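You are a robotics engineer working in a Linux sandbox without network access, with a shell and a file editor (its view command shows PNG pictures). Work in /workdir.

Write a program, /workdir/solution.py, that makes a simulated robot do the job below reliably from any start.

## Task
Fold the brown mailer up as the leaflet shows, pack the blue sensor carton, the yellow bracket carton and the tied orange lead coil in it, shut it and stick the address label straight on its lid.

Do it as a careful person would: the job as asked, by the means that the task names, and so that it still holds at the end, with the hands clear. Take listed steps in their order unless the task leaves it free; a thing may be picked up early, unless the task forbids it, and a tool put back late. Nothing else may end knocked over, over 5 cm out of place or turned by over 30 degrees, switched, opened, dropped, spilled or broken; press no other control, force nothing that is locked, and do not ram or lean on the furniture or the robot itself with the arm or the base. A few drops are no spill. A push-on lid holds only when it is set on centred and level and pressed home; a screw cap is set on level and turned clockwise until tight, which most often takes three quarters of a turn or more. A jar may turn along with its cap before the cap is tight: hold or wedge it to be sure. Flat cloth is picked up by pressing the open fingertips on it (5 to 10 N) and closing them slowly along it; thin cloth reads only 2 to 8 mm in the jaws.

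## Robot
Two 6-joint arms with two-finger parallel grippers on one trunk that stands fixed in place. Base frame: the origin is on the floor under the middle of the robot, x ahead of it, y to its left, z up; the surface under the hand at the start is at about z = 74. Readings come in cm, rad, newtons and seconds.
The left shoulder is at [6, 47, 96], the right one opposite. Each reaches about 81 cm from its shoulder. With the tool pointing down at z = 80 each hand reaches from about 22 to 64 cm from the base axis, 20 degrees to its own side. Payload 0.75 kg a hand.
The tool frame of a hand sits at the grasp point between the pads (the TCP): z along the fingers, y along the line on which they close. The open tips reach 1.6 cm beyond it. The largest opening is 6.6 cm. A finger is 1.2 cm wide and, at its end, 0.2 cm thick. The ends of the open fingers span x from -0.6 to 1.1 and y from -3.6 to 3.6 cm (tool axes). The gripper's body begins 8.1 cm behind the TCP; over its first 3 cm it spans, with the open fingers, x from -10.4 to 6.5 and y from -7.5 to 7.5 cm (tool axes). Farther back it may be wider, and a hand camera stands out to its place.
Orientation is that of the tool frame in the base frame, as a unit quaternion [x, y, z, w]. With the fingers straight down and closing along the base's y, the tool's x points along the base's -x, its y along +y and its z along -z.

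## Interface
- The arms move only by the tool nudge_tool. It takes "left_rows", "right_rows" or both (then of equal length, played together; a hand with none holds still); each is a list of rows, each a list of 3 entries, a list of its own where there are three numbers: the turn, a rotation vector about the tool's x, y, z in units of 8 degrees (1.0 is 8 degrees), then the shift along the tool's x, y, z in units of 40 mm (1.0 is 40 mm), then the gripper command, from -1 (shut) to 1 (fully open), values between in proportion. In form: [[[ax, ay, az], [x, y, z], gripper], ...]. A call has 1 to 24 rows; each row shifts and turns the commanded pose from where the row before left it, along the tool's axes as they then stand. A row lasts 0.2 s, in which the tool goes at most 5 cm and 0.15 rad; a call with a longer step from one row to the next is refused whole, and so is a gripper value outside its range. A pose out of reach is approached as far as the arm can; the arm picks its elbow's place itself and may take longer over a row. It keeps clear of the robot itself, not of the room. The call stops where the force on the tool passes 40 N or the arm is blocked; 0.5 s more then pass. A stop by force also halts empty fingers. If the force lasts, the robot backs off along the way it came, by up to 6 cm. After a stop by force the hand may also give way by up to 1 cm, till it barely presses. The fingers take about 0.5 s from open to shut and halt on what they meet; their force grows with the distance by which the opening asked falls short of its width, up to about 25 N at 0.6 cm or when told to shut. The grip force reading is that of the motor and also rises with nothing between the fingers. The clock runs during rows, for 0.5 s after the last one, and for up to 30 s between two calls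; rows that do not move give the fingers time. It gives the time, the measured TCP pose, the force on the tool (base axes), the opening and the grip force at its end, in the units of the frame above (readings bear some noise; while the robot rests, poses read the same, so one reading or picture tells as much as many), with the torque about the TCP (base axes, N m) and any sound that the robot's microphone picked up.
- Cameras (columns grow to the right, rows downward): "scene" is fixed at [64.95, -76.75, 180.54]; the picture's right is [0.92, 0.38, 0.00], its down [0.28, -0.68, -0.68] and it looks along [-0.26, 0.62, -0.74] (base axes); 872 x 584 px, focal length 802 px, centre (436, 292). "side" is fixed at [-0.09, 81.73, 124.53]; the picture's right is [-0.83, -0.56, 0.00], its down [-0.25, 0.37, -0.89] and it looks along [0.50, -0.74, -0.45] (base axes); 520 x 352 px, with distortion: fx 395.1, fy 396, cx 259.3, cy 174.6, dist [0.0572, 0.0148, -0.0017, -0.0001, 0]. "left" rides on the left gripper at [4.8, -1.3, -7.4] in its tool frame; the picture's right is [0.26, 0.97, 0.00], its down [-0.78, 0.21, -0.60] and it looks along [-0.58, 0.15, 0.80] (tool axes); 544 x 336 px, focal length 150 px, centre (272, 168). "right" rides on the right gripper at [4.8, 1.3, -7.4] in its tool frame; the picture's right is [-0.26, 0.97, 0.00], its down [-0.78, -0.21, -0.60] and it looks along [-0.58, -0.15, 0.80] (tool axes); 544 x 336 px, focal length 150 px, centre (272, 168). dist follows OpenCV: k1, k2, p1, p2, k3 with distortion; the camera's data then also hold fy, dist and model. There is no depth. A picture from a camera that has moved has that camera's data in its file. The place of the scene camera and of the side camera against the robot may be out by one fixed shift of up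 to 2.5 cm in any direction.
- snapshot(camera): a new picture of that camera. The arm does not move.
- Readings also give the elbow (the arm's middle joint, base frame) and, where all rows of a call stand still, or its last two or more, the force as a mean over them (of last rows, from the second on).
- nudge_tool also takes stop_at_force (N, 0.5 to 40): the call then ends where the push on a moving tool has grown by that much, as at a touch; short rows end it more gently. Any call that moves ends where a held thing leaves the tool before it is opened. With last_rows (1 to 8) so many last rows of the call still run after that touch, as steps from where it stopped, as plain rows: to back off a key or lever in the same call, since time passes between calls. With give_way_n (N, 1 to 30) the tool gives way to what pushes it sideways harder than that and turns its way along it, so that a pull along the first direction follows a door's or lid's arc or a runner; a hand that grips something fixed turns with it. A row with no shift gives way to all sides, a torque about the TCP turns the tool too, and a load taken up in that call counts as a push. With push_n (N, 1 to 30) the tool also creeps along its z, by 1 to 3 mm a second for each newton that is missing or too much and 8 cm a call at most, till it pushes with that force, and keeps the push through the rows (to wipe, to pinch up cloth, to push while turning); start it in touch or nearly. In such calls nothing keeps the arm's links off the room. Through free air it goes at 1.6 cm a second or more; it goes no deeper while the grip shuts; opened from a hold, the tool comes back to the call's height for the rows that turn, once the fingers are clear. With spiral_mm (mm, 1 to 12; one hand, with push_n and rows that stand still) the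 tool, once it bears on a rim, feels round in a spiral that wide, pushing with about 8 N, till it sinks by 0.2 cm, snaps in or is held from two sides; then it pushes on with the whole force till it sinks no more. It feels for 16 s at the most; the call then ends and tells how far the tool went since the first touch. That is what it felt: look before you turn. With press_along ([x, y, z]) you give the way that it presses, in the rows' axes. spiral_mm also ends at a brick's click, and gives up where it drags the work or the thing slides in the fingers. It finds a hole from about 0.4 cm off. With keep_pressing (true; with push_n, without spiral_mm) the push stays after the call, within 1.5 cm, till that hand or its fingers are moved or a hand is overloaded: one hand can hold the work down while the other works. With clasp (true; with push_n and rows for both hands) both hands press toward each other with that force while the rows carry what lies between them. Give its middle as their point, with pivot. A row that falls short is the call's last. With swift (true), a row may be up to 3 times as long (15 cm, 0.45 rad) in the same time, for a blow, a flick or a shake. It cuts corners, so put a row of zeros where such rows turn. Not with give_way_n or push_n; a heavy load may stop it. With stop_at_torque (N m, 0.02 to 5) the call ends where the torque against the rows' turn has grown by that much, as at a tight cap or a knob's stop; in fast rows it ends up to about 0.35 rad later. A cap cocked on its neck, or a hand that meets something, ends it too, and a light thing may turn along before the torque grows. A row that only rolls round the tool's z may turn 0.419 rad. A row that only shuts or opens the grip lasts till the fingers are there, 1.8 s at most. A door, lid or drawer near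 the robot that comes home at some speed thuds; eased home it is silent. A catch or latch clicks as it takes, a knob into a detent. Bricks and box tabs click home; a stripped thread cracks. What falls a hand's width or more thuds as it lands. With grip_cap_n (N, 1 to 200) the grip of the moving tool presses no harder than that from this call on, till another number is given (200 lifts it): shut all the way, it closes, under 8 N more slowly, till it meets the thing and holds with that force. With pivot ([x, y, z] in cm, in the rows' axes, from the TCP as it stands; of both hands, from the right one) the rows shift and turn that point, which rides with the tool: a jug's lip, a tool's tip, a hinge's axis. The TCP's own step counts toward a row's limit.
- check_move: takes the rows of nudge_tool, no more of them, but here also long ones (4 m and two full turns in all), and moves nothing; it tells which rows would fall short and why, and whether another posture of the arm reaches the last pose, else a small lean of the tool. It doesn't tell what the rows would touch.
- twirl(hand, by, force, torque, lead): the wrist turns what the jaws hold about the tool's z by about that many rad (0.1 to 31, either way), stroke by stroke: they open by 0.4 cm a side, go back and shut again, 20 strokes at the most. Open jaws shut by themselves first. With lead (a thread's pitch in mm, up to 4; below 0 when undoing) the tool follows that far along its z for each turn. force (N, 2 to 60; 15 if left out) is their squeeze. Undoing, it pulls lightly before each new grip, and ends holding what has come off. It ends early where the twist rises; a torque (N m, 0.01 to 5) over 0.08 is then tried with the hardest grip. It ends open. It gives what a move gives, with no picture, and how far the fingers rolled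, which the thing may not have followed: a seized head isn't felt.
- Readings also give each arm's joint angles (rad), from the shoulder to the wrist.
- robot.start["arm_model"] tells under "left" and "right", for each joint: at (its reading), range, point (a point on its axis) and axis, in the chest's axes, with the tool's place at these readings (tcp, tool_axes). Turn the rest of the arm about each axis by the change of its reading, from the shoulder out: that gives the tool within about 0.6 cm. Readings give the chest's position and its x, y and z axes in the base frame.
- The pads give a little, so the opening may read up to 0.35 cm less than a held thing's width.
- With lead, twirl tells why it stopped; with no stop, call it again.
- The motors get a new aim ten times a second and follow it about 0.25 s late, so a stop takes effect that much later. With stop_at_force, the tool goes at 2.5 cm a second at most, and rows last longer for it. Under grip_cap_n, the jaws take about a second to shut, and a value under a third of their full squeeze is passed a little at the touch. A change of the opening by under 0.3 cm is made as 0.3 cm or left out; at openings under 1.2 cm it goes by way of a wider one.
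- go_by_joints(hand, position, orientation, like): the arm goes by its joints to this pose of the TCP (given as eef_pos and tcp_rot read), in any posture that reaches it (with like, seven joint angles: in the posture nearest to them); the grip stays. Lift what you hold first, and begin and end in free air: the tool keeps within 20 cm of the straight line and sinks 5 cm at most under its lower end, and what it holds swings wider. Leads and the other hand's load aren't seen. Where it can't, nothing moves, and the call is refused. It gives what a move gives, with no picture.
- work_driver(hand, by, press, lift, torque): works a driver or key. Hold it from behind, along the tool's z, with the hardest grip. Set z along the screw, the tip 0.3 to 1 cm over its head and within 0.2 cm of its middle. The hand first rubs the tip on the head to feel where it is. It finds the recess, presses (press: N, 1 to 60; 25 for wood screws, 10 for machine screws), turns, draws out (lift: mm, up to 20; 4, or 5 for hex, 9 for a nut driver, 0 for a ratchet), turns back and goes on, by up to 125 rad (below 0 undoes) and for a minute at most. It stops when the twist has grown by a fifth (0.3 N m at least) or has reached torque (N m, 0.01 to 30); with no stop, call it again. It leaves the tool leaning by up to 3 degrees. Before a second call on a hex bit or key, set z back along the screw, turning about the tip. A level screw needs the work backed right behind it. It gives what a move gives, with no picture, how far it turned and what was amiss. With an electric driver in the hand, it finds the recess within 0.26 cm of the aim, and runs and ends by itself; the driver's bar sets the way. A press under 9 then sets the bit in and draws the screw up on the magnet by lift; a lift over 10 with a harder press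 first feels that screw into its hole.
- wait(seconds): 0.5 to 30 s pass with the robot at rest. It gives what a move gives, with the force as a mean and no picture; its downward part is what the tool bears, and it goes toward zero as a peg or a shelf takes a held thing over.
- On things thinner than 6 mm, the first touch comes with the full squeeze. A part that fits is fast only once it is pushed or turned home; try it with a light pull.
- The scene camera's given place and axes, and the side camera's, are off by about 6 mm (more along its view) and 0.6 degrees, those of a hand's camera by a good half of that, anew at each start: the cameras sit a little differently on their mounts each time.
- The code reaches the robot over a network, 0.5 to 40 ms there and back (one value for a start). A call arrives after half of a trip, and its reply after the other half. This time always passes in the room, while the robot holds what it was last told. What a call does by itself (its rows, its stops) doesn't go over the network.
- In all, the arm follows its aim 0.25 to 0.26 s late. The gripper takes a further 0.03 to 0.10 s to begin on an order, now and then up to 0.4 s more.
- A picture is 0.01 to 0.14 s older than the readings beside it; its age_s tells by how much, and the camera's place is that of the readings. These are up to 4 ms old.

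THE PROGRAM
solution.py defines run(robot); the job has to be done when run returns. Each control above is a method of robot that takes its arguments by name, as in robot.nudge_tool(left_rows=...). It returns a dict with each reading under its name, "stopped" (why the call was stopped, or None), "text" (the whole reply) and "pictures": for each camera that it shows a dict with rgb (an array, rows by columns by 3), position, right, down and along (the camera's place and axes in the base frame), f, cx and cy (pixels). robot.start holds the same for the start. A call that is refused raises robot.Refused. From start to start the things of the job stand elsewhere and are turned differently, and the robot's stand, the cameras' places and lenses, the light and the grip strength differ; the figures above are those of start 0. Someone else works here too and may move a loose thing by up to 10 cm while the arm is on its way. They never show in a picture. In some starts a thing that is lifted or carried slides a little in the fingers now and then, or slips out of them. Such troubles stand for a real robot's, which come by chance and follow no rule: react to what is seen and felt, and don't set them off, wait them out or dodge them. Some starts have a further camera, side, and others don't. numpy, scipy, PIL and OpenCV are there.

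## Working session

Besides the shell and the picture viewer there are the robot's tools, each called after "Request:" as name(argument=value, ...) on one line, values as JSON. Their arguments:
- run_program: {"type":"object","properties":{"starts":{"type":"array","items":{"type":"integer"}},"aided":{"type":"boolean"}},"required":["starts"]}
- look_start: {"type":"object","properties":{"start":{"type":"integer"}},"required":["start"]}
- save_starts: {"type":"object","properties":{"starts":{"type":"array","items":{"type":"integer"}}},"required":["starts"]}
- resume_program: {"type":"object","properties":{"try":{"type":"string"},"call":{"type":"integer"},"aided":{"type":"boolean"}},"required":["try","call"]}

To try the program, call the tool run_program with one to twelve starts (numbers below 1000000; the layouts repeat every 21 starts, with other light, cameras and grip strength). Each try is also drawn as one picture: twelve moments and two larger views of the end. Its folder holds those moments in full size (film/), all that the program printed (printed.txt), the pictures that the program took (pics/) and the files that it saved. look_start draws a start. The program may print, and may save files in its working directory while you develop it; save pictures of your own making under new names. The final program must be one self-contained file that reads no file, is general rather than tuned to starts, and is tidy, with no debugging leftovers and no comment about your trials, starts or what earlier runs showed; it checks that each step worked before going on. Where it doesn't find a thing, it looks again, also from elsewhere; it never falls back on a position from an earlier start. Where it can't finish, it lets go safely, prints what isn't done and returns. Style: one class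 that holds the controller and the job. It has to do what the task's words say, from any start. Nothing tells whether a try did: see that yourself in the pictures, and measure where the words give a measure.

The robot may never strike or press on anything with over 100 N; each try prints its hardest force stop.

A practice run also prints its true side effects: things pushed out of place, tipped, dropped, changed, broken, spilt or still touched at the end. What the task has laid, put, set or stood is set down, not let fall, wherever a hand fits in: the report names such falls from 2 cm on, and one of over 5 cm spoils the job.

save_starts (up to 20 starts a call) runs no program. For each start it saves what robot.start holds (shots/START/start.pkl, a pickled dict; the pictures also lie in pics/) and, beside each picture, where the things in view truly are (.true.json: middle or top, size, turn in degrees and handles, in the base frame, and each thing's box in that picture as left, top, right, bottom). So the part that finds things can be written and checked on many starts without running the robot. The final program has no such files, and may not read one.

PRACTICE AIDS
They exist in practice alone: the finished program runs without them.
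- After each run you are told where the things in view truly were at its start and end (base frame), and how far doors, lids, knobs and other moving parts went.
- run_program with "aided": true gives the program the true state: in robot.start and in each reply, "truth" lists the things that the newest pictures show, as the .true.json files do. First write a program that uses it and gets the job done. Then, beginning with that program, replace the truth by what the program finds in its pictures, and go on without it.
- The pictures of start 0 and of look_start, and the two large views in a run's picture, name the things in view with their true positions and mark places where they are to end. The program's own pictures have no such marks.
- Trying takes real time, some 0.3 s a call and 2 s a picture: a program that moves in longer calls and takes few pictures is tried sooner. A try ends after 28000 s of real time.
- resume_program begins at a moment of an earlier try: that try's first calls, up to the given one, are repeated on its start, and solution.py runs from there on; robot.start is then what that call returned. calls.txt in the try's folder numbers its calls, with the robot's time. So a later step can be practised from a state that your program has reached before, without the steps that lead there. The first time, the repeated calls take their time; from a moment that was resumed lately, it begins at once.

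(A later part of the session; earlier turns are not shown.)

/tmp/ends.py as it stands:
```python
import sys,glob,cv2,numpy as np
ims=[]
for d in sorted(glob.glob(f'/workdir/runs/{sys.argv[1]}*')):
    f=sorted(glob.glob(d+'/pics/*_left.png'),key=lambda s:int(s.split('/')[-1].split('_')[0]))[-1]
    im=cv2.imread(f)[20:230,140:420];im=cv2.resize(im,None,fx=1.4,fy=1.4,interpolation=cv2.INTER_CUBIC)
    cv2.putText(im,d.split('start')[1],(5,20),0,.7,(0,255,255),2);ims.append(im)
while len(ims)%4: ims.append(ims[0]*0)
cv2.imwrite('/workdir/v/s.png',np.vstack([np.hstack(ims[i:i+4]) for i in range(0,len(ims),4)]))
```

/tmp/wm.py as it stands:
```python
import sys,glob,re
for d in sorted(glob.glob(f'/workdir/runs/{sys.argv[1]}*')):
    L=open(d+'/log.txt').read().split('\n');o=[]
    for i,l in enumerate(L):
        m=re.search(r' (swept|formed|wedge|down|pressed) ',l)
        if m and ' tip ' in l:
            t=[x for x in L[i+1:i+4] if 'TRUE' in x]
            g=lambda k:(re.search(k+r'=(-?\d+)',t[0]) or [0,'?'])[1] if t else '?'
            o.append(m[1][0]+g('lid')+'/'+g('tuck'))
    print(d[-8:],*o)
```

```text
truly, at the end (base frame, cm): brown mailer middle [39.2, 3.5, 74.1], turned -89.0 degrees; blue sensor carton middle [39.7, 9.0, 75.2], turned -179.0 degrees; brown mailer inside top [39.6, 3.5, 74.3], turned -89.0 degrees; yellow bracket carton middle [40.9, 4.4, 75.2], turned 180.0 degrees; address label middle [39.4, 1.5, 79.9], turned -90.0 degrees; brown mailer left wall top middle [39.0, 12.5, 79.9], turned to 92.3 degrees (shut 90.0, open 0.0); brown mailer left front ear middle [35.8, 12.4, 76.9], turned to 89.5 degrees (shut 90.0, open 0.0); brown mailer left outer wall middle [39.0, 12.8, 77.1], turned to 89.5 degrees (shut 90.0, open 0.0); brown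 mailer right wall top middle [39.4, -5.5, 79.9], turned to 94.6 degrees (shut 90.0, open 0.0); brown mailer left lid wing middle [39.1, 11.7, 77.6], turned to 88.9 degrees (shut 90.0, open 0.0); label feeder middle [46.3, -32.6, 77.7], turned -91.0 degrees; brown mailer left inner wall middle [39.0, 12.1, 77.1], turned to 87.0 degrees (shut 90.0, open 0.0); brown mailer left back ear middle [42.1, 12.6, 76.9], turned to 89.5 degrees (shut 90.0, open 0.0); brown mailer right front ear middle [36.2, -5.6, 76.9], turned to 89.5 degrees (shut 90.0, open 0.0); brown mailer right outer wall middle [39.4, -5.9, 77.1], turned to 89.5 degrees (shut 90.0, open 0.0); brown mailer right lid wing middle [39.5, -4.7, 77.6], turned to 88.9 degrees (shut 90.0, open 0.0)
truly, parts that move: brown mailer left inner wall turns from 90 (shut) to 0 (open) degrees: 0 at the start, 0 to 110.1 on the way, 87 at the end; brown mailer left wall top turns from 90 (shut) to 0 (open) degrees: 0 at the start, -0.5 to 98.2 on the way, 92.3 at the end; brown mailer left outer wall turns from 90 (shut) to 0 (open) degrees: -0 at the start, -0.3 to 90.5 on the way, 89.5 at the end; brown mailer left front ear turns from 90 (shut) to 0 (open) degrees: -0 at the start, -40.3 to 149.6 on the way, 89.5 at the end; brown mailer left back ear turns from 90 (shut) to 0 (open) degrees: 0 at the start, -72.6 to 145.5 on the way, 89.5 at the end; brown mailer front wall turns from 90 (shut) to 0 (open) degrees: 0 at the start, 0 to 90.5 on the way, 89.3 at the end; brown mailer right outer wall turns from 90 (shut) to 0 (open) degrees: -0 at the start, -4.4 to 90.5 on the way, 89.5 at the end; brown mailer right front ear turns from 90 (shut) to 0 (open) degrees: -0 at the start, -27.8 to 151.8 on the way, 89.5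 at the end

start 81: the program ran to its end; ended at 916 s after 519 calls; force stops 0; side effects: none; picture: runs/117_start81/film.png
truly, at the start (base frame, cm): brown mailer middle [41.3, 7.2, 74.1], turned -176.0 degrees; blue sensor carton middle [42.3, 23.9, 74.9], turned 162.0 degrees; brown mailer inside top [41.4, 6.8, 74.3], turned -176.0 degrees; yellow bracket carton middle [27.0, 25.9, 74.9], turned -61.0 degrees; tied orange lead coil middle [44.5, 36.7, 74.8], turned -89.0 degrees; address label middle [36.6, -39.4, 81.5], turned -57.0 degrees; brown mailer right lid wing middle [32.2, -10.5, 74.1], turned to 0.0 degrees (shut 90.0, open 0.0); brown mailer right back ear middle [30.4, -2.0, 74.1], turned to 0.0 degrees (shut 90.0, open 0.0); brown mailer lid middle [42.5, -9.7, 74.1], turned to -0.0 degrees (shut 90.0, open 0.0); brown mailer back wall middle [41.9, -1.4, 74.1], turned to -0.0 degrees (shut 90.0, open 0.0); brown mailer tuck flap middle [43.0, -17.7, 74.1], turned to -0.0 degrees (shut 90.0, open 0.0); brown mailer right outer wall middle [29.1, 6.3, 74.1], turned to -0.0 degrees (shut 90.0, open 0.0); brown mailer right wall top middle [25.9, 6.1, 74.1], turned to -0.0 degrees (shut 90.0, open 0.0); brown mailer right inner wall middle [22.7, 5.9, 74.1], turned to -0.0 degrees (shut 90.0, open 0.0); brown mailer left lid wing middle [52.8, -9.1, 74.1], turned to 0.0 degrees (shut 90.0, open 0.0); brown mailer left back ear middle [53.3, -0.4, 74.1], turned to 0.0 degrees (shut 90.0, open 0.0)
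truly, at the end (base frame, cm): brown mailer middle [40.7, 3.0, 74.1], turned -90.0 degrees; blue sensor carton middle [41.1, 8.7, 75.2], turned 179.0 degrees; brown mailer inside top [41.1, 3.0, 74.3], turned -90.0 degrees; yellow bracket carton middle [42.0, 3.7, 75.2], turned 179.0 degrees; tied orange lead coil middle [39.1, -1.9, 75.1], turned -16.0 degrees; address label middle [40.8, 1.0, 79.9], turned -92.0 degrees; brown mailer right wall top middle [40.7, -6.0, 79.9], turned to 94.8 degrees (shut 90.0, open 0.0); brown mailer left wall top middle [40.6, 12.0, 79.9], turned to 93.0 degrees (shut 90.0, open 0.0); label feeder middle [40.2, -37.1, 77.7], turned -57.0 degrees; brown mailer right front ear middle [37.5, -6.0, 76.9], turned to 89.5 degrees (shut 90.0, open 0.0); brown mailer right outer wall middle [40.7, -6.3, 77.1], turned to 89.6 degrees (shut 90.0, open 0.0); brown mailer left front ear middle [37.4, 12.0, 76.9], turned to 89.5 degrees (shut 90.0, open 0.0); brown mailer left outer wall middle [40.6, 12.4, 77.1], turned to 89.5 degrees (shut 90.0, open 0.0); brown mailer right lid wing middle [40.7, -5.2, 77.6], turned to 88.3 degrees (shut 90.0, open 0.0); brown mailer right inner wall middle [40.7, -5.6, 77.0], turned to 85.1 degrees (shut 90.0, open 0.0); brown mailer left lid wing middle [40.7, 11.3, 77.6], turned to 88.9 degrees (shut 90.0, open 0.0)
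truly, parts that move: brown mailer right lid wing turns from 90 (shut) to 0 (open) degrees: 0 at the start, 0 to 96.6 on the way, 88.3 at the end; brown mailer right back ear turns from 90 (shut) to 0 (open) degrees: 0 at the start, -73.8 to 145.1 on the way, 89.5 at the end; brown mailer lid turns from 90 (shut) to 0 (open) degrees: -0 at the start, -1.3 to 91.3 on the way, 91.3 at the end; brown mailer back wall turns from 90 (shut) to 0 (open) degrees: -0 at the start, -0.1 to 160.9 on the way, 91.1 at the end; brown mailer tuck flap turns from 90 (shut) to 0 (open) degrees: -0 at the start, -0.1 to 123.3 on the way, 88.2 at the end; brown mailer right outer wall turns from 90 (shut) to 0 (open) degrees: -0 at the start, -5.6 to 90.5 on the way, 89.6 at the end; brown mailer right wall top turns from 90 (shut) to 0 (open) degrees: -0 at the start, -0.2 to 98.4 on the way, 94.8 at the end; brown mailer right inner wall turns from 90 (shut) to 0 (open) degrees: -0 at the start, -0 to 110 on the way, 85.1 at the end

start 83: the program ran to its end; ended at 864 s after 511 calls; force stops 0; side effects: none; picture: runs/117_start83/film.png
truly, at the start (base frame, cm): brown mailer middle [31.3, 0.2, 74.1], turned -87.0 degrees; blue sensor carton middle [35.0, 38.4, 74.9], turned -115.0 degrees; brown mailer inside top [31.7, 0.3, 74.3], turned -87.0 degrees; yellow bracket carton middle [44.7, 23.5, 74.9], turned 130.0 degrees; tied orange lead coil middle [64.7, 34.0, 74.8], turned -112.0 degrees; address label middle [27.2, -33.1, 81.5], turned -118.0 degrees; brown mailer back wall middle [39.8, 0.7, 74.1], turned to -0.0 degrees (shut 90.0, open 0.0); brown mailer right back ear middle [40.3, -10.8, 74.1], turned to 0.0 degrees (shut 90.0,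 open 0.0); brown mailer right outer wall middle [32.0, -12.0, 74.1], turned to -0.0 degrees (shut 90.0, open 0.0); brown mailer left inner wall middle [30.2, 18.9, 74.1], turned to 0.0 degrees (shut 90.0, open 0.0); brown mailer right wall top middle [32.2, -15.2, 74.1], turned to 0.0 degrees (shut 90.0, open 0.0); brown mailer front wall middle [22.8, -0.2, 74.1], turned to 0.0 degrees (shut 90.0, open 0.0); brown mailer lid middle [48.2, 1.2, 74.1], turned to -0.0 degrees (shut 90.0, open 0.0); brown mailer right front ear middle [23.5, -11.7, 74.1], turned to -0.0 degrees (shut 90.0, open 0.0); brown mailer left wall top middle [30.4, 15.7, 74.1], turned to 0.0 degrees (shut 90.0, open 0.0); brown mailer right lid wing middle [48.9, -9.1, 74.1], turned to 0.0 degrees (shut 90.0, open 0.0)
truly, at the end (base frame, cm): brown mailer middle [39.3, 3.1, 74.1], turned -89.0 degrees; blue sensor carton middle [40.1, 8.6, 75.2], turned 0.0 degrees; brown mailer inside top [39.7, 3.1, 74.3], turned -89.0 degrees; yellow bracket carton middle [41.3, 3.7, 75.2], turned -179.0 degrees; tied orange lead coil middle [38.2, -2.3, 75.1], turned -120.0 degrees; address label middle [39.4, 1.2, 79.9], turned -91.0 degrees; label feeder middle [31.0, -35.1, 77.7], turned -118.0 degrees; brown mailer right wall top middle [39.5, -5.9, 79.9], turned to 93.9 degrees (shut 90.0, open 0.0); brown mailer left wall top middle [39.1, 12.1, 79.9], turned to 92.3 degrees (shut 90.0, open 0.0); brown mailer right front ear middle [36.3, -6.0, 76.9], turned to 89.5 degrees (shut 90.0, open 0.0); brown mailer left front ear middle [35.9, 12.0, 76.9], turned to 89.5 degrees (shut 90.0, open 0.0); brown mailer right outer wall middle [39.5, -6.3, 77.1], turned to 89.5 degrees (shut 90.0, open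 0.0); brown mailer left outer wall middle [39.1, 12.4, 77.1], turned to 89.5 degrees (shut 90.0, open 0.0); brown mailer right lid wing middle [39.5, -5.2, 77.6], turned to 88.9 degrees (shut 90.0, open 0.0); brown mailer right inner wall middle [39.5, -5.6, 77.1], turned to 85.4 degrees (shut 90.0, open 0.0); brown mailer left lid wing middle [39.1, 11.3, 77.6], turned to 88.9 degrees (shut 90.0, open 0.0)
truly, parts that move: brown mailer back wall turns from 90 (shut) to 0 (open) degrees: -0 at the start, -0 to 160.3 on the way, 91.1 at the end; brown mailer right back ear turns from 90 (shut) to 0 (open) degrees: 0 at the start, -72 to 150.1 on the way, 89.5 at the end; brown mailer right outer wall turns from 90 (shut) to 0 (open) degrees: -0 at the start, -4.8 to 90.5 on the way, 89.5 at the end; brown mailer left inner wall turns from 90 (shut) to 0 (open) degrees: 0 at the start, 0 to 108.7 on the way, 87 at the end; brown mailer right wall top turns from 90 (shut) to 0 (open) degrees: 0 at the start, -0.3 to 99.1 on the way, 93.9 at the end; brown mailer front wall turns from 90 (shut) to 0 (open) degrees: 0 at the start, 0 to 148.7 on the way, 89.3 at the end; brown mailer lid turns from 90 (shut) to 0 (open) degrees: -0 at the start, -1.2 to 91.3 on the way, 91.3 at the end; brown mailer right front ear turns from 90 (shut) to 0 (open) degrees: -0 at the start, -28.9 to 149.8 on the way, 89.5 at the end

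start 100: the program ran to its end; ended at 867 s after 507 calls; force stops 0; side effects: none; picture: runs/117_start100/film.png
truly, at the start (base frame, cm): brown mailer middle [38.9, -1.1, 74.1], turned -164.0 degrees; blue sensor carton middle [40.3, 22.1, 74.9], turned 158.0 degrees; brown mailer inside top [39.0, -1.5, 74.3], turned -164.0 degrees; yellow bracket carton middle [55.7, 27.4, 74.9], turned 52.0 degrees; tied orange lead coil middle [71.6, 29.4, 74.8], turned -39.0 degrees; address label middle [38.4, -39.5, 81.5], turned -104.0 degrees; brown mailer front wall middle [36.5, 7.1, 74.1], turned to 0.0 degrees (shut 90.0, open 0.0); brown mailer left front ear middle [47.6, 10.2, 74.1], turned to -0.0 degrees (shut 90.0, open 0.0); brown mailer right front ear middle [25.5, 3.9, 74.1], turned to -0.0 degrees (shut 90.0, open 0.0); brown mailer right back ear middle [30.1, -12.3, 74.1], turned to 0.0 degrees (shut 90.0, open 0.0); brown mailer right wall top middle [24.0, -5.3, 74.1], turned to -0.0 degrees (shut 90.0, open 0.0); brown mailer right outer wall middle [27.1, -4.4, 74.1], turned to -0.0 degrees (shut 90.0, open 0.0); brown mailer right inner wall middle [20.9, -6.2, 74.1], turned to -0.0 degrees (shut 90.0, open 0.0); brown mailer left outer wall middle [50.6, 2.3, 74.1], turned to -0.0 degrees (shut 90.0, open 0.0); brown mailer right lid wing middle [33.6, -20.3, 74.1], turned to 0.0 degrees (shut 90.0, open 0.0); brown mailer left wall top middle [53.8, 3.2, 74.1], turned to 0.0 degrees (shut 90.0, open 0.0)
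truly, at the end (base frame, cm): brown mailer middle [39.6, 3.5, 74.1], turned -87.0 degrees; blue sensor carton middle [40.1, 9.6, 75.2], turned -177.0 degrees; brown mailer inside top [40.0, 3.5, 74.3], turned -87.0 degrees; yellow bracket carton middle [41.2, 4.4, 75.2], turned -178.0 degrees; tied orange lead coil middle [38.5, -1.6, 75.1], turned -11.0 degrees; address label middle [39.8, 1.2, 79.9], turned -89.0 degrees; brown mailer left wall top middle [39.2, 12.5, 79.9], turned to 92.1 degrees (shut 90.0, open 0.0); brown mailer right wall top middle [40.0, -5.5, 79.9], turned to 93.8 degrees (shut 90.0, open 0.0); brown mailer left front ear middle [36.0, 12.4, 76.9], turned to 89.5 degrees (shut 90.0, open 0.0); brown mailer left outer wall middle [39.1, 12.9, 77.1], turned to 89.5 degrees (shut 90.0, open 0.0); brown mailer left lid wing middle [39.2, 11.8, 77.6], turned to 88.9 degrees (shut 90.0, open 0.0); brown mailer right front ear middle [36.8, -5.6, 76.9], turned to 89.5 degrees (shut 90.0, open 0.0); brown mailer left inner wall middle [39.2, 12.2, 77.1], turned to 87.2 degrees (shut 90.0, open 0.0); brown mailer right outer wall middle [40.0, -5.8, 77.1], turned to 89.5 degrees (shut 90.0, open 0.0); brown mailer right lid wing middle [40.0, -4.7, 77.6], turned to 88.9 degrees (shut 90.0, open 0.0); brown mailer left back ear middle [42.3, 12.7, 76.9], turned to 89.5 degrees (shut 90.0, open 0.0)
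truly, parts that move: brown mailer front wall turns from 90 (shut) to 0 (open) degrees: 0 at the start, 0 to 90.6 on the way, 89.3 at the end; brown mailer left front ear turns from 90 (shut) to 0 (open) degrees: -0 at the start, -41.9 to 156 on the way, 89.5 at the end; brown mailer right front ear turns from 90 (shut) to 0 (open) degrees: -0 at the start, -35.3 to 153.2 on the way, 89.5 at the end; brown mailer right back ear turns from 90 (shut) to 0 (open) degrees: 0 at the start, -75.4 to 147.7 on the way, 89.5 at the end; brown mailer right wall top turns from 90 (shut) to 0 (open) degrees: -0 at the start, -0.3 to 99 on the way, 93.8 at the end; brown mailer right outer wall turns from 90 (shut) to 0 (open) degrees: -0 at the start, -6.8 to 90.5 on the way, 89.5 at the end; brown mailer right inner wall turns from 90 (shut) to 0 (open) degrees: -0 at the start, -0 to 107.8 on the way, 85.5 at the end; brown mailer left outer wall turns from 90 (shut) to 0 (open) degrees: -0 at the start, -0.2 to 90.5 on the way, 89.5 at the end

start 102: the program ran to its end; ended at 903 s after 506 calls; force stops 0; side effects: none; picture: runs/117_start102/film.png
truly, at the start (base frame, cm): brown mailer middle [41.3, 7.2, 74.1], turned -176.0 degrees; blue sensor carton middle [42.3, 23.9, 74.9], turned 162.0 degrees; brown mailer inside top [41.4, 6.8, 74.3], turned -176.0 degrees; yellow bracket carton middle [27.0, 25.9, 74.9], turned -61.0 degrees; tied orange lead coil middle [44.5, 36.7, 74.8], turned -89.0 degrees; address label middle [36.6, -39.4, 81.5], turned -57.0 degrees; brown mailer front wall middle [40.7, 15.7, 74.1], turned to 0.0 degrees (shut 90.0, open 0.0); brown mailer right front ear middle [29.3, 14.8, 74.1], turned to -0.0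 degrees (shut 90.0, open 0.0); brown mailer left front ear middle [52.2, 16.4, 74.1], turned to -0.0 degrees (shut 90.0, open 0.0); brown mailer right outer wall middle [29.1, 6.3, 74.1], turned to -0.0 degrees (shut 90.0, open 0.0); brown mailer right lid wing middle [32.2, -10.5, 74.1], turned to 0.0 degrees (shut 90.0, open 0.0); brown mailer right back ear middle [30.4, -2.0, 74.1], turned to 0.0 degrees (shut 90.0, open 0.0); brown mailer left outer wall middle [53.5, 8.0, 74.1], turned to -0.0 degrees (shut 90.0, open 0.0); brown mailer right wall top middle [25.9, 6.1, 74.1], turned to -0.0 degrees (shut 90.0, open 0.0); brown mailer left wall top middle [56.8, 8.2, 74.1], turned to 0.0 degrees (shut 90.0, open 0.0); brown mailer right inner wall middle [22.7, 5.9, 74.1], turned to -0.0 degrees (shut 90.0, open 0.0)
truly, at the end (base frame, cm): brown mailer middle [40.2, 2.6, 74.1], turned -90.0 degrees; blue sensor carton middle [41.0, 8.2, 75.2], turned 179.0 degrees; brown mailer inside top [40.6, 2.6, 74.3], turned -90.0 degrees; yellow bracket carton middle [41.9, 3.7, 75.2], turned -3.0 degrees; tied orange lead coil middle [38.7, -2.1, 75.1], turned -24.0 degrees; address label middle [40.6, 0.6, 79.9], turned -92.0 degrees; brown mailer right wall top middle [40.2, -6.4, 79.9], turned to 94.8 degrees (shut 90.0, open 0.0); brown mailer left wall top middle [40.3, 11.7, 79.9], turned to 93.1 degrees (shut 90.0, open 0.0); label feeder middle [40.2, -37.1, 77.7], turned -57.0 degrees; brown mailer right front ear middle [37.0, -6.4, 76.9], turned to 89.5 degrees (shut 90.0, open 0.0); brown mailer right outer wall middle [40.2, -6.7, 77.1], turned to 89.6 degrees (shut 90.0, open 0.0); brown mailer right lid wing middle [40.2, -5.6, 77.6], turned to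 88.6 degrees (shut 90.0, open 0.0); brown mailer right inner wall middle [40.2, -6.0, 77.0], turned to 84.8 degrees (shut 90.0, open 0.0); brown mailer left front ear middle [37.1, 11.7, 76.9], turned to 89.5 degrees (shut 90.0, open 0.0); brown mailer left outer wall middle [40.3, 12.0, 77.1], turned to 89.5 degrees (shut 90.0, open 0.0); brown mailer left lid wing middle [40.3, 10.9, 77.6], turned to 88.9 degrees (shut 90.0, open 0.0)
truly, parts that move: brown mailer front wall turns from 90 (shut) to 0 (open) degrees: 0 at the start, 0 to 90.3 on the way, 89.3 at the end; brown mailer right front ear turns from 90 (shut) to 0 (open) degrees: -0 at the start, -30.9 to 154.9 on the way, 89.5 at the end; brown mailer left front ear turns from 90 (shut) to 0 (open) degrees: -0 at the start, -41.8 to 159.2 on the way, 89.5 at the end; brown mailer right outer wall turns from 90 (shut) to 0 (open) degrees: -0 at the start, -7.3 to 90.5 on the way, 89.6 at the end; brown mailer right lid wing turns from 90 (shut) to 0 (open) degrees: 0 at the start, 0 to 95.8 on the way, 88.6 at the end; brown mailer right back ear turns from 90 (shut) to 0 (open) degrees: 0 at the start, -74.6 to 143.1 on the way, 89.5 at the end; brown mailer left outer wall turns from 90 (shut) to 0 (open) degrees: -0 at the start, -0.2 to 90.4 on the way, 89.5 at the end; brown mailer right wall top turns from 90 (shut) to 0 (open) degrees: -0 at the start, -0.4 to 99.4 on the way, 94.8 at the end
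```

```bash
cd /workdir; ./S 117 | cut -c1-120; grep "goods" runs/117_start72/log.txt | tail -4 | cut -c1-160; grep -h '!!!' runs/117*/log.txt | sed -E 's/[0-9.]+/N/g' | cut -c1-130 | sort | uniq -c; python3 /tmp/wm.py 117; grep -h "attitude\|best (" runs/117*/log.txt | paste - - | tr '\n' ';'; grep -c "label found" runs/117*/log.txt | cut -d: -f2 | tr '\n' ' '; python3 /tmp/ends.py 117
```

```text
== 117_start100 ## 12 stick the label on | DONE end t=867 calls 507  BAD=0 stops=2
== 117_start102 ## 12 stick the label on | DONE end t=903 calls 506  BAD=0 stops=1
== 117_start67 ## 12 stick the label on | DONE end t=877 calls 503  BAD=0 stops=2
== 117_start68 ## 12 stick the label on | DONE end t=865 calls 495  BAD=0 stops=2
== 117_start69 ## 12 stick the label on | DONE end t=896 calls 511  BAD=0 stops=1
== 117_start70 ## 12 stick the label on | DONE end t=908 calls 512  BAD=0 stops=1
== 117_start71 ## 12 stick the label on | DONE end t=899 calls 522  BAD=0 stops=1
== 117_start72 ## 12 stick the label on | DONE end t=862 calls 491  BAD=0 stops=2
== 117_start81 ## 12 stick the label on | DONE end t=916 calls 519  BAD=0 stops=1
== 117_start83 ## 12 stick the label on | DONE end t=864 calls 511  BAD=0 stops=6
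  goods 352 pic 74 yellow [41.1  3. ] [0.15] err [0.6 0.4] 1 z 75.2 tilt 0 loc [-0.2  1.1]
  goods 355 pic 75 orange [39.1 48.4] [0.14] err [0.1 0.6] 58 z 74.8 tilt 0 loc [-45.4   0.2]
  goods 369 pic 77 orange [39.1 48.4] [0.39] err [ 1.2 50.9] -53 z 75.2 tilt 1 loc [ 4.9 -1.6]
  goods 372 pic 78 orange [38.6 -2.2] [0.13] err [0.7 0.3] -54 z 75.1 tilt 0 loc [ 4.9 -1.6]
      5 !!! N None {N: "row N (row N: the arm would meet the robot's body; short by N cm and N rad)"}
     14 !!! N stopped in row N (left hand): the held thing left the tool; the commanded pose is now the measured one {}
start100 s55/128 f52/123 w53/122 w56/122 w60/125 w61/124 w64/124 w69/126 d83/96 p?/?
start102 s53/119 f53/118 w54/121 w58/120 w65/117 w64/117 w65/116 w70/119 d81/97 p?/?
_start67 s54/124 f52/123 w53/123 w55/123 w58/123 w62/116 w66/119 w70/119 d82/96 p?/?
_start68 s56/124 f54/122 w55/123 w58/122 w61/123 w64/123 w68/132 w69/125 d82/97 p?/?
_start69 s57/127 f54/126 w54/127 w58/126 w62/125 w67/126 w64/125 w67/128 d80/98 p?/?
_start70 s56/127 f53/123 w53/124 w60/123 w63/123 w67/125 w65/124 w69/124 d80/98 p?/?
_start71 s55/124 f53/120 w53/119 w57/118 w58/120 w61/127 w65/126 w69/126 d82/97 p?/?
_start72 s56/126 f54/125 w54/126 w57/125 w62/124 w62/126 w65/129 w71/128 d84/95 p?/?
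_start81 s55/123 f53/120 w54/120 w56/119 w61/119 w62/118 w65/121 w70/118 d83/96 p?/?
_start83 s56/123 f54/120 w54/123 w58/122 w59/126 w60/126 w64/129 w69/130 d83/96 p?/?
  best (55, 0)	  attitude 55 0;  best (55, -15)	  attitude 55 -15;  best (34, 15)	  attitude 28 15;  best (55, 15)	  attitude 55 15;  best (43, 15)	  attitude 43 15;  best (28, 0)	  attitude 28 0;  best (55, 8)	  attitude 55 8;  best (55, 0)	  attitude 55 0;  best (55, -15)	  attitude 55 -15;  best (37, 8)	  attitude 37 8;1 1 1 1 1 1 1 1 1 1 
```

View /workdir/v/s.png

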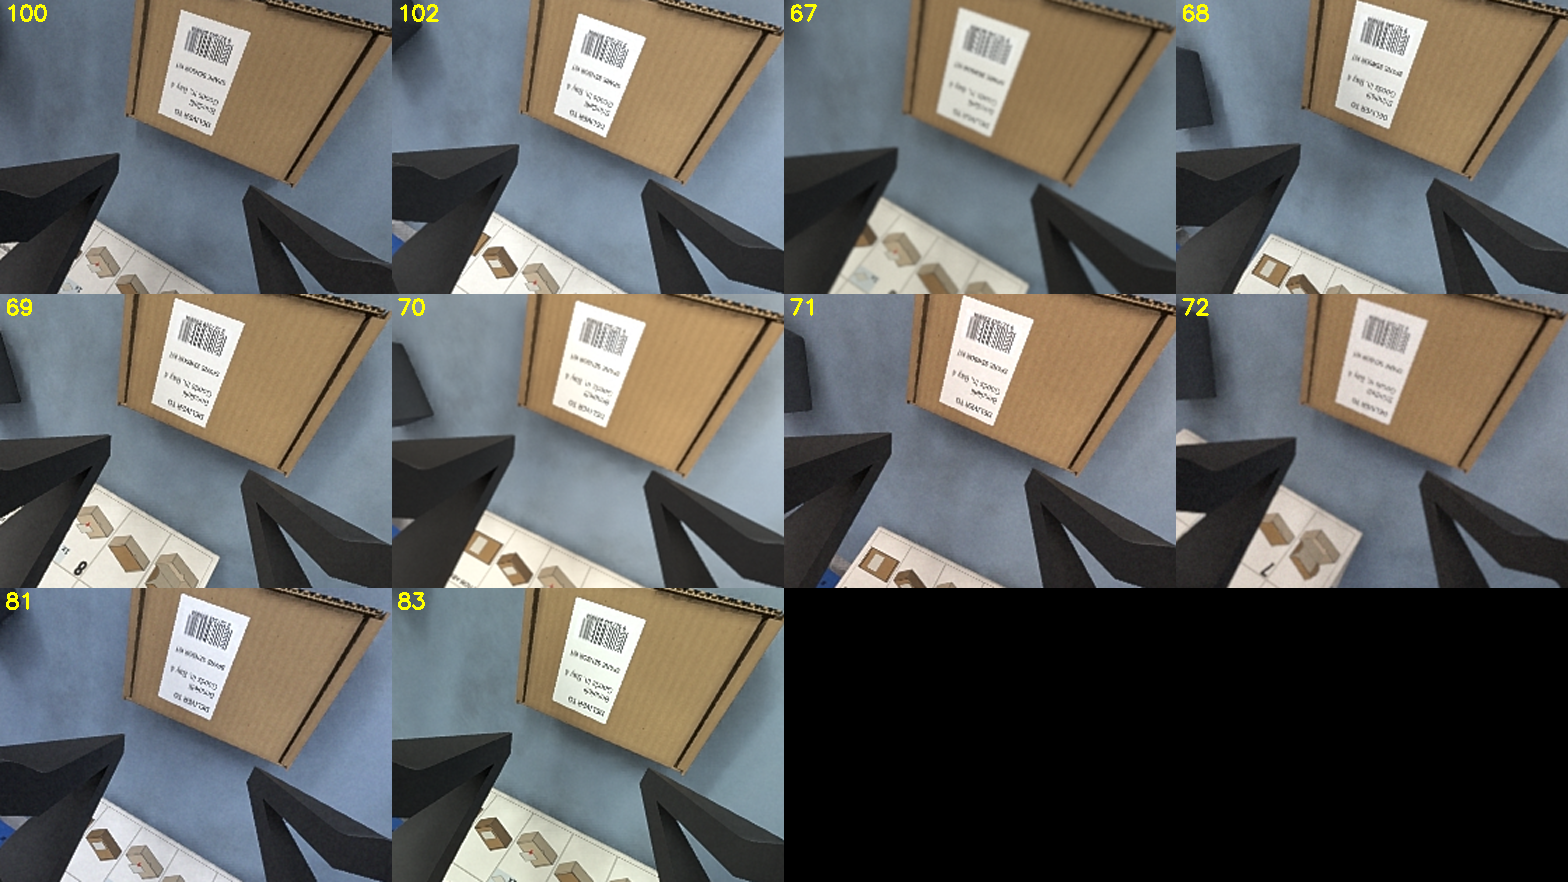

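```bash
cd /workdir/src; ls; wc -l p*.py; cat fin.py; diff -rq /workdir/src /tmp/src_117 | head
```

```text
dev.py
dry.py
ed.py
fin.py
mk.py
off.py
p0.py
p1.py
p2.py
p3.py
p4.py
p5.py
p6.py
p7.py
p8.py
reach.py
rec.py
t1.py
t10.py
t11.py
t12.py
t13.py
t14.py
t2.py
t20.py
t21.py
t22.py
t23.py
t3.py
t4.py
t5.py
t6.py
t7.py
t8.py
t9.py
tips.py
x1.py
x10.py
x11.py
x12.py
x13.py
x14.py
x15.py
x16.py
x17.py
x2.py
x3.py
x4.py
x5.py
x6.py
x7.py
x8.py
x9.py
xa.py
xb.py
xc.py
xg.py
xh.py
xj.py
xv.py
xw.py
   189 p0.py
   202 p1.py
   241 p2.py
   281 p3.py
   129 p4.py
    79 p5.py
   143 p6.py
   219 p7.py
   286 p8.py
  1769 total
import glob,re
src=''.join(open(f).read() for f in sorted(glob.glob('/workdir/src/p[0-9].py')))
src=''.join(l for l in src.splitlines(True) if not l.rstrip().endswith('#D'))
src=src.rstrip('\n')+'\n\n\ndef run(robot):\n    MailerJob(robot).run()\n'
assert not re.search(r'self\.(log|rep|peek|ck|told|lab|seen|heard|dbg|tips|fits)\b',src)
compile(src,'s','exec');open('/workdir/solution.py','w').write(src);print(len(src.splitlines()),'lines')
```

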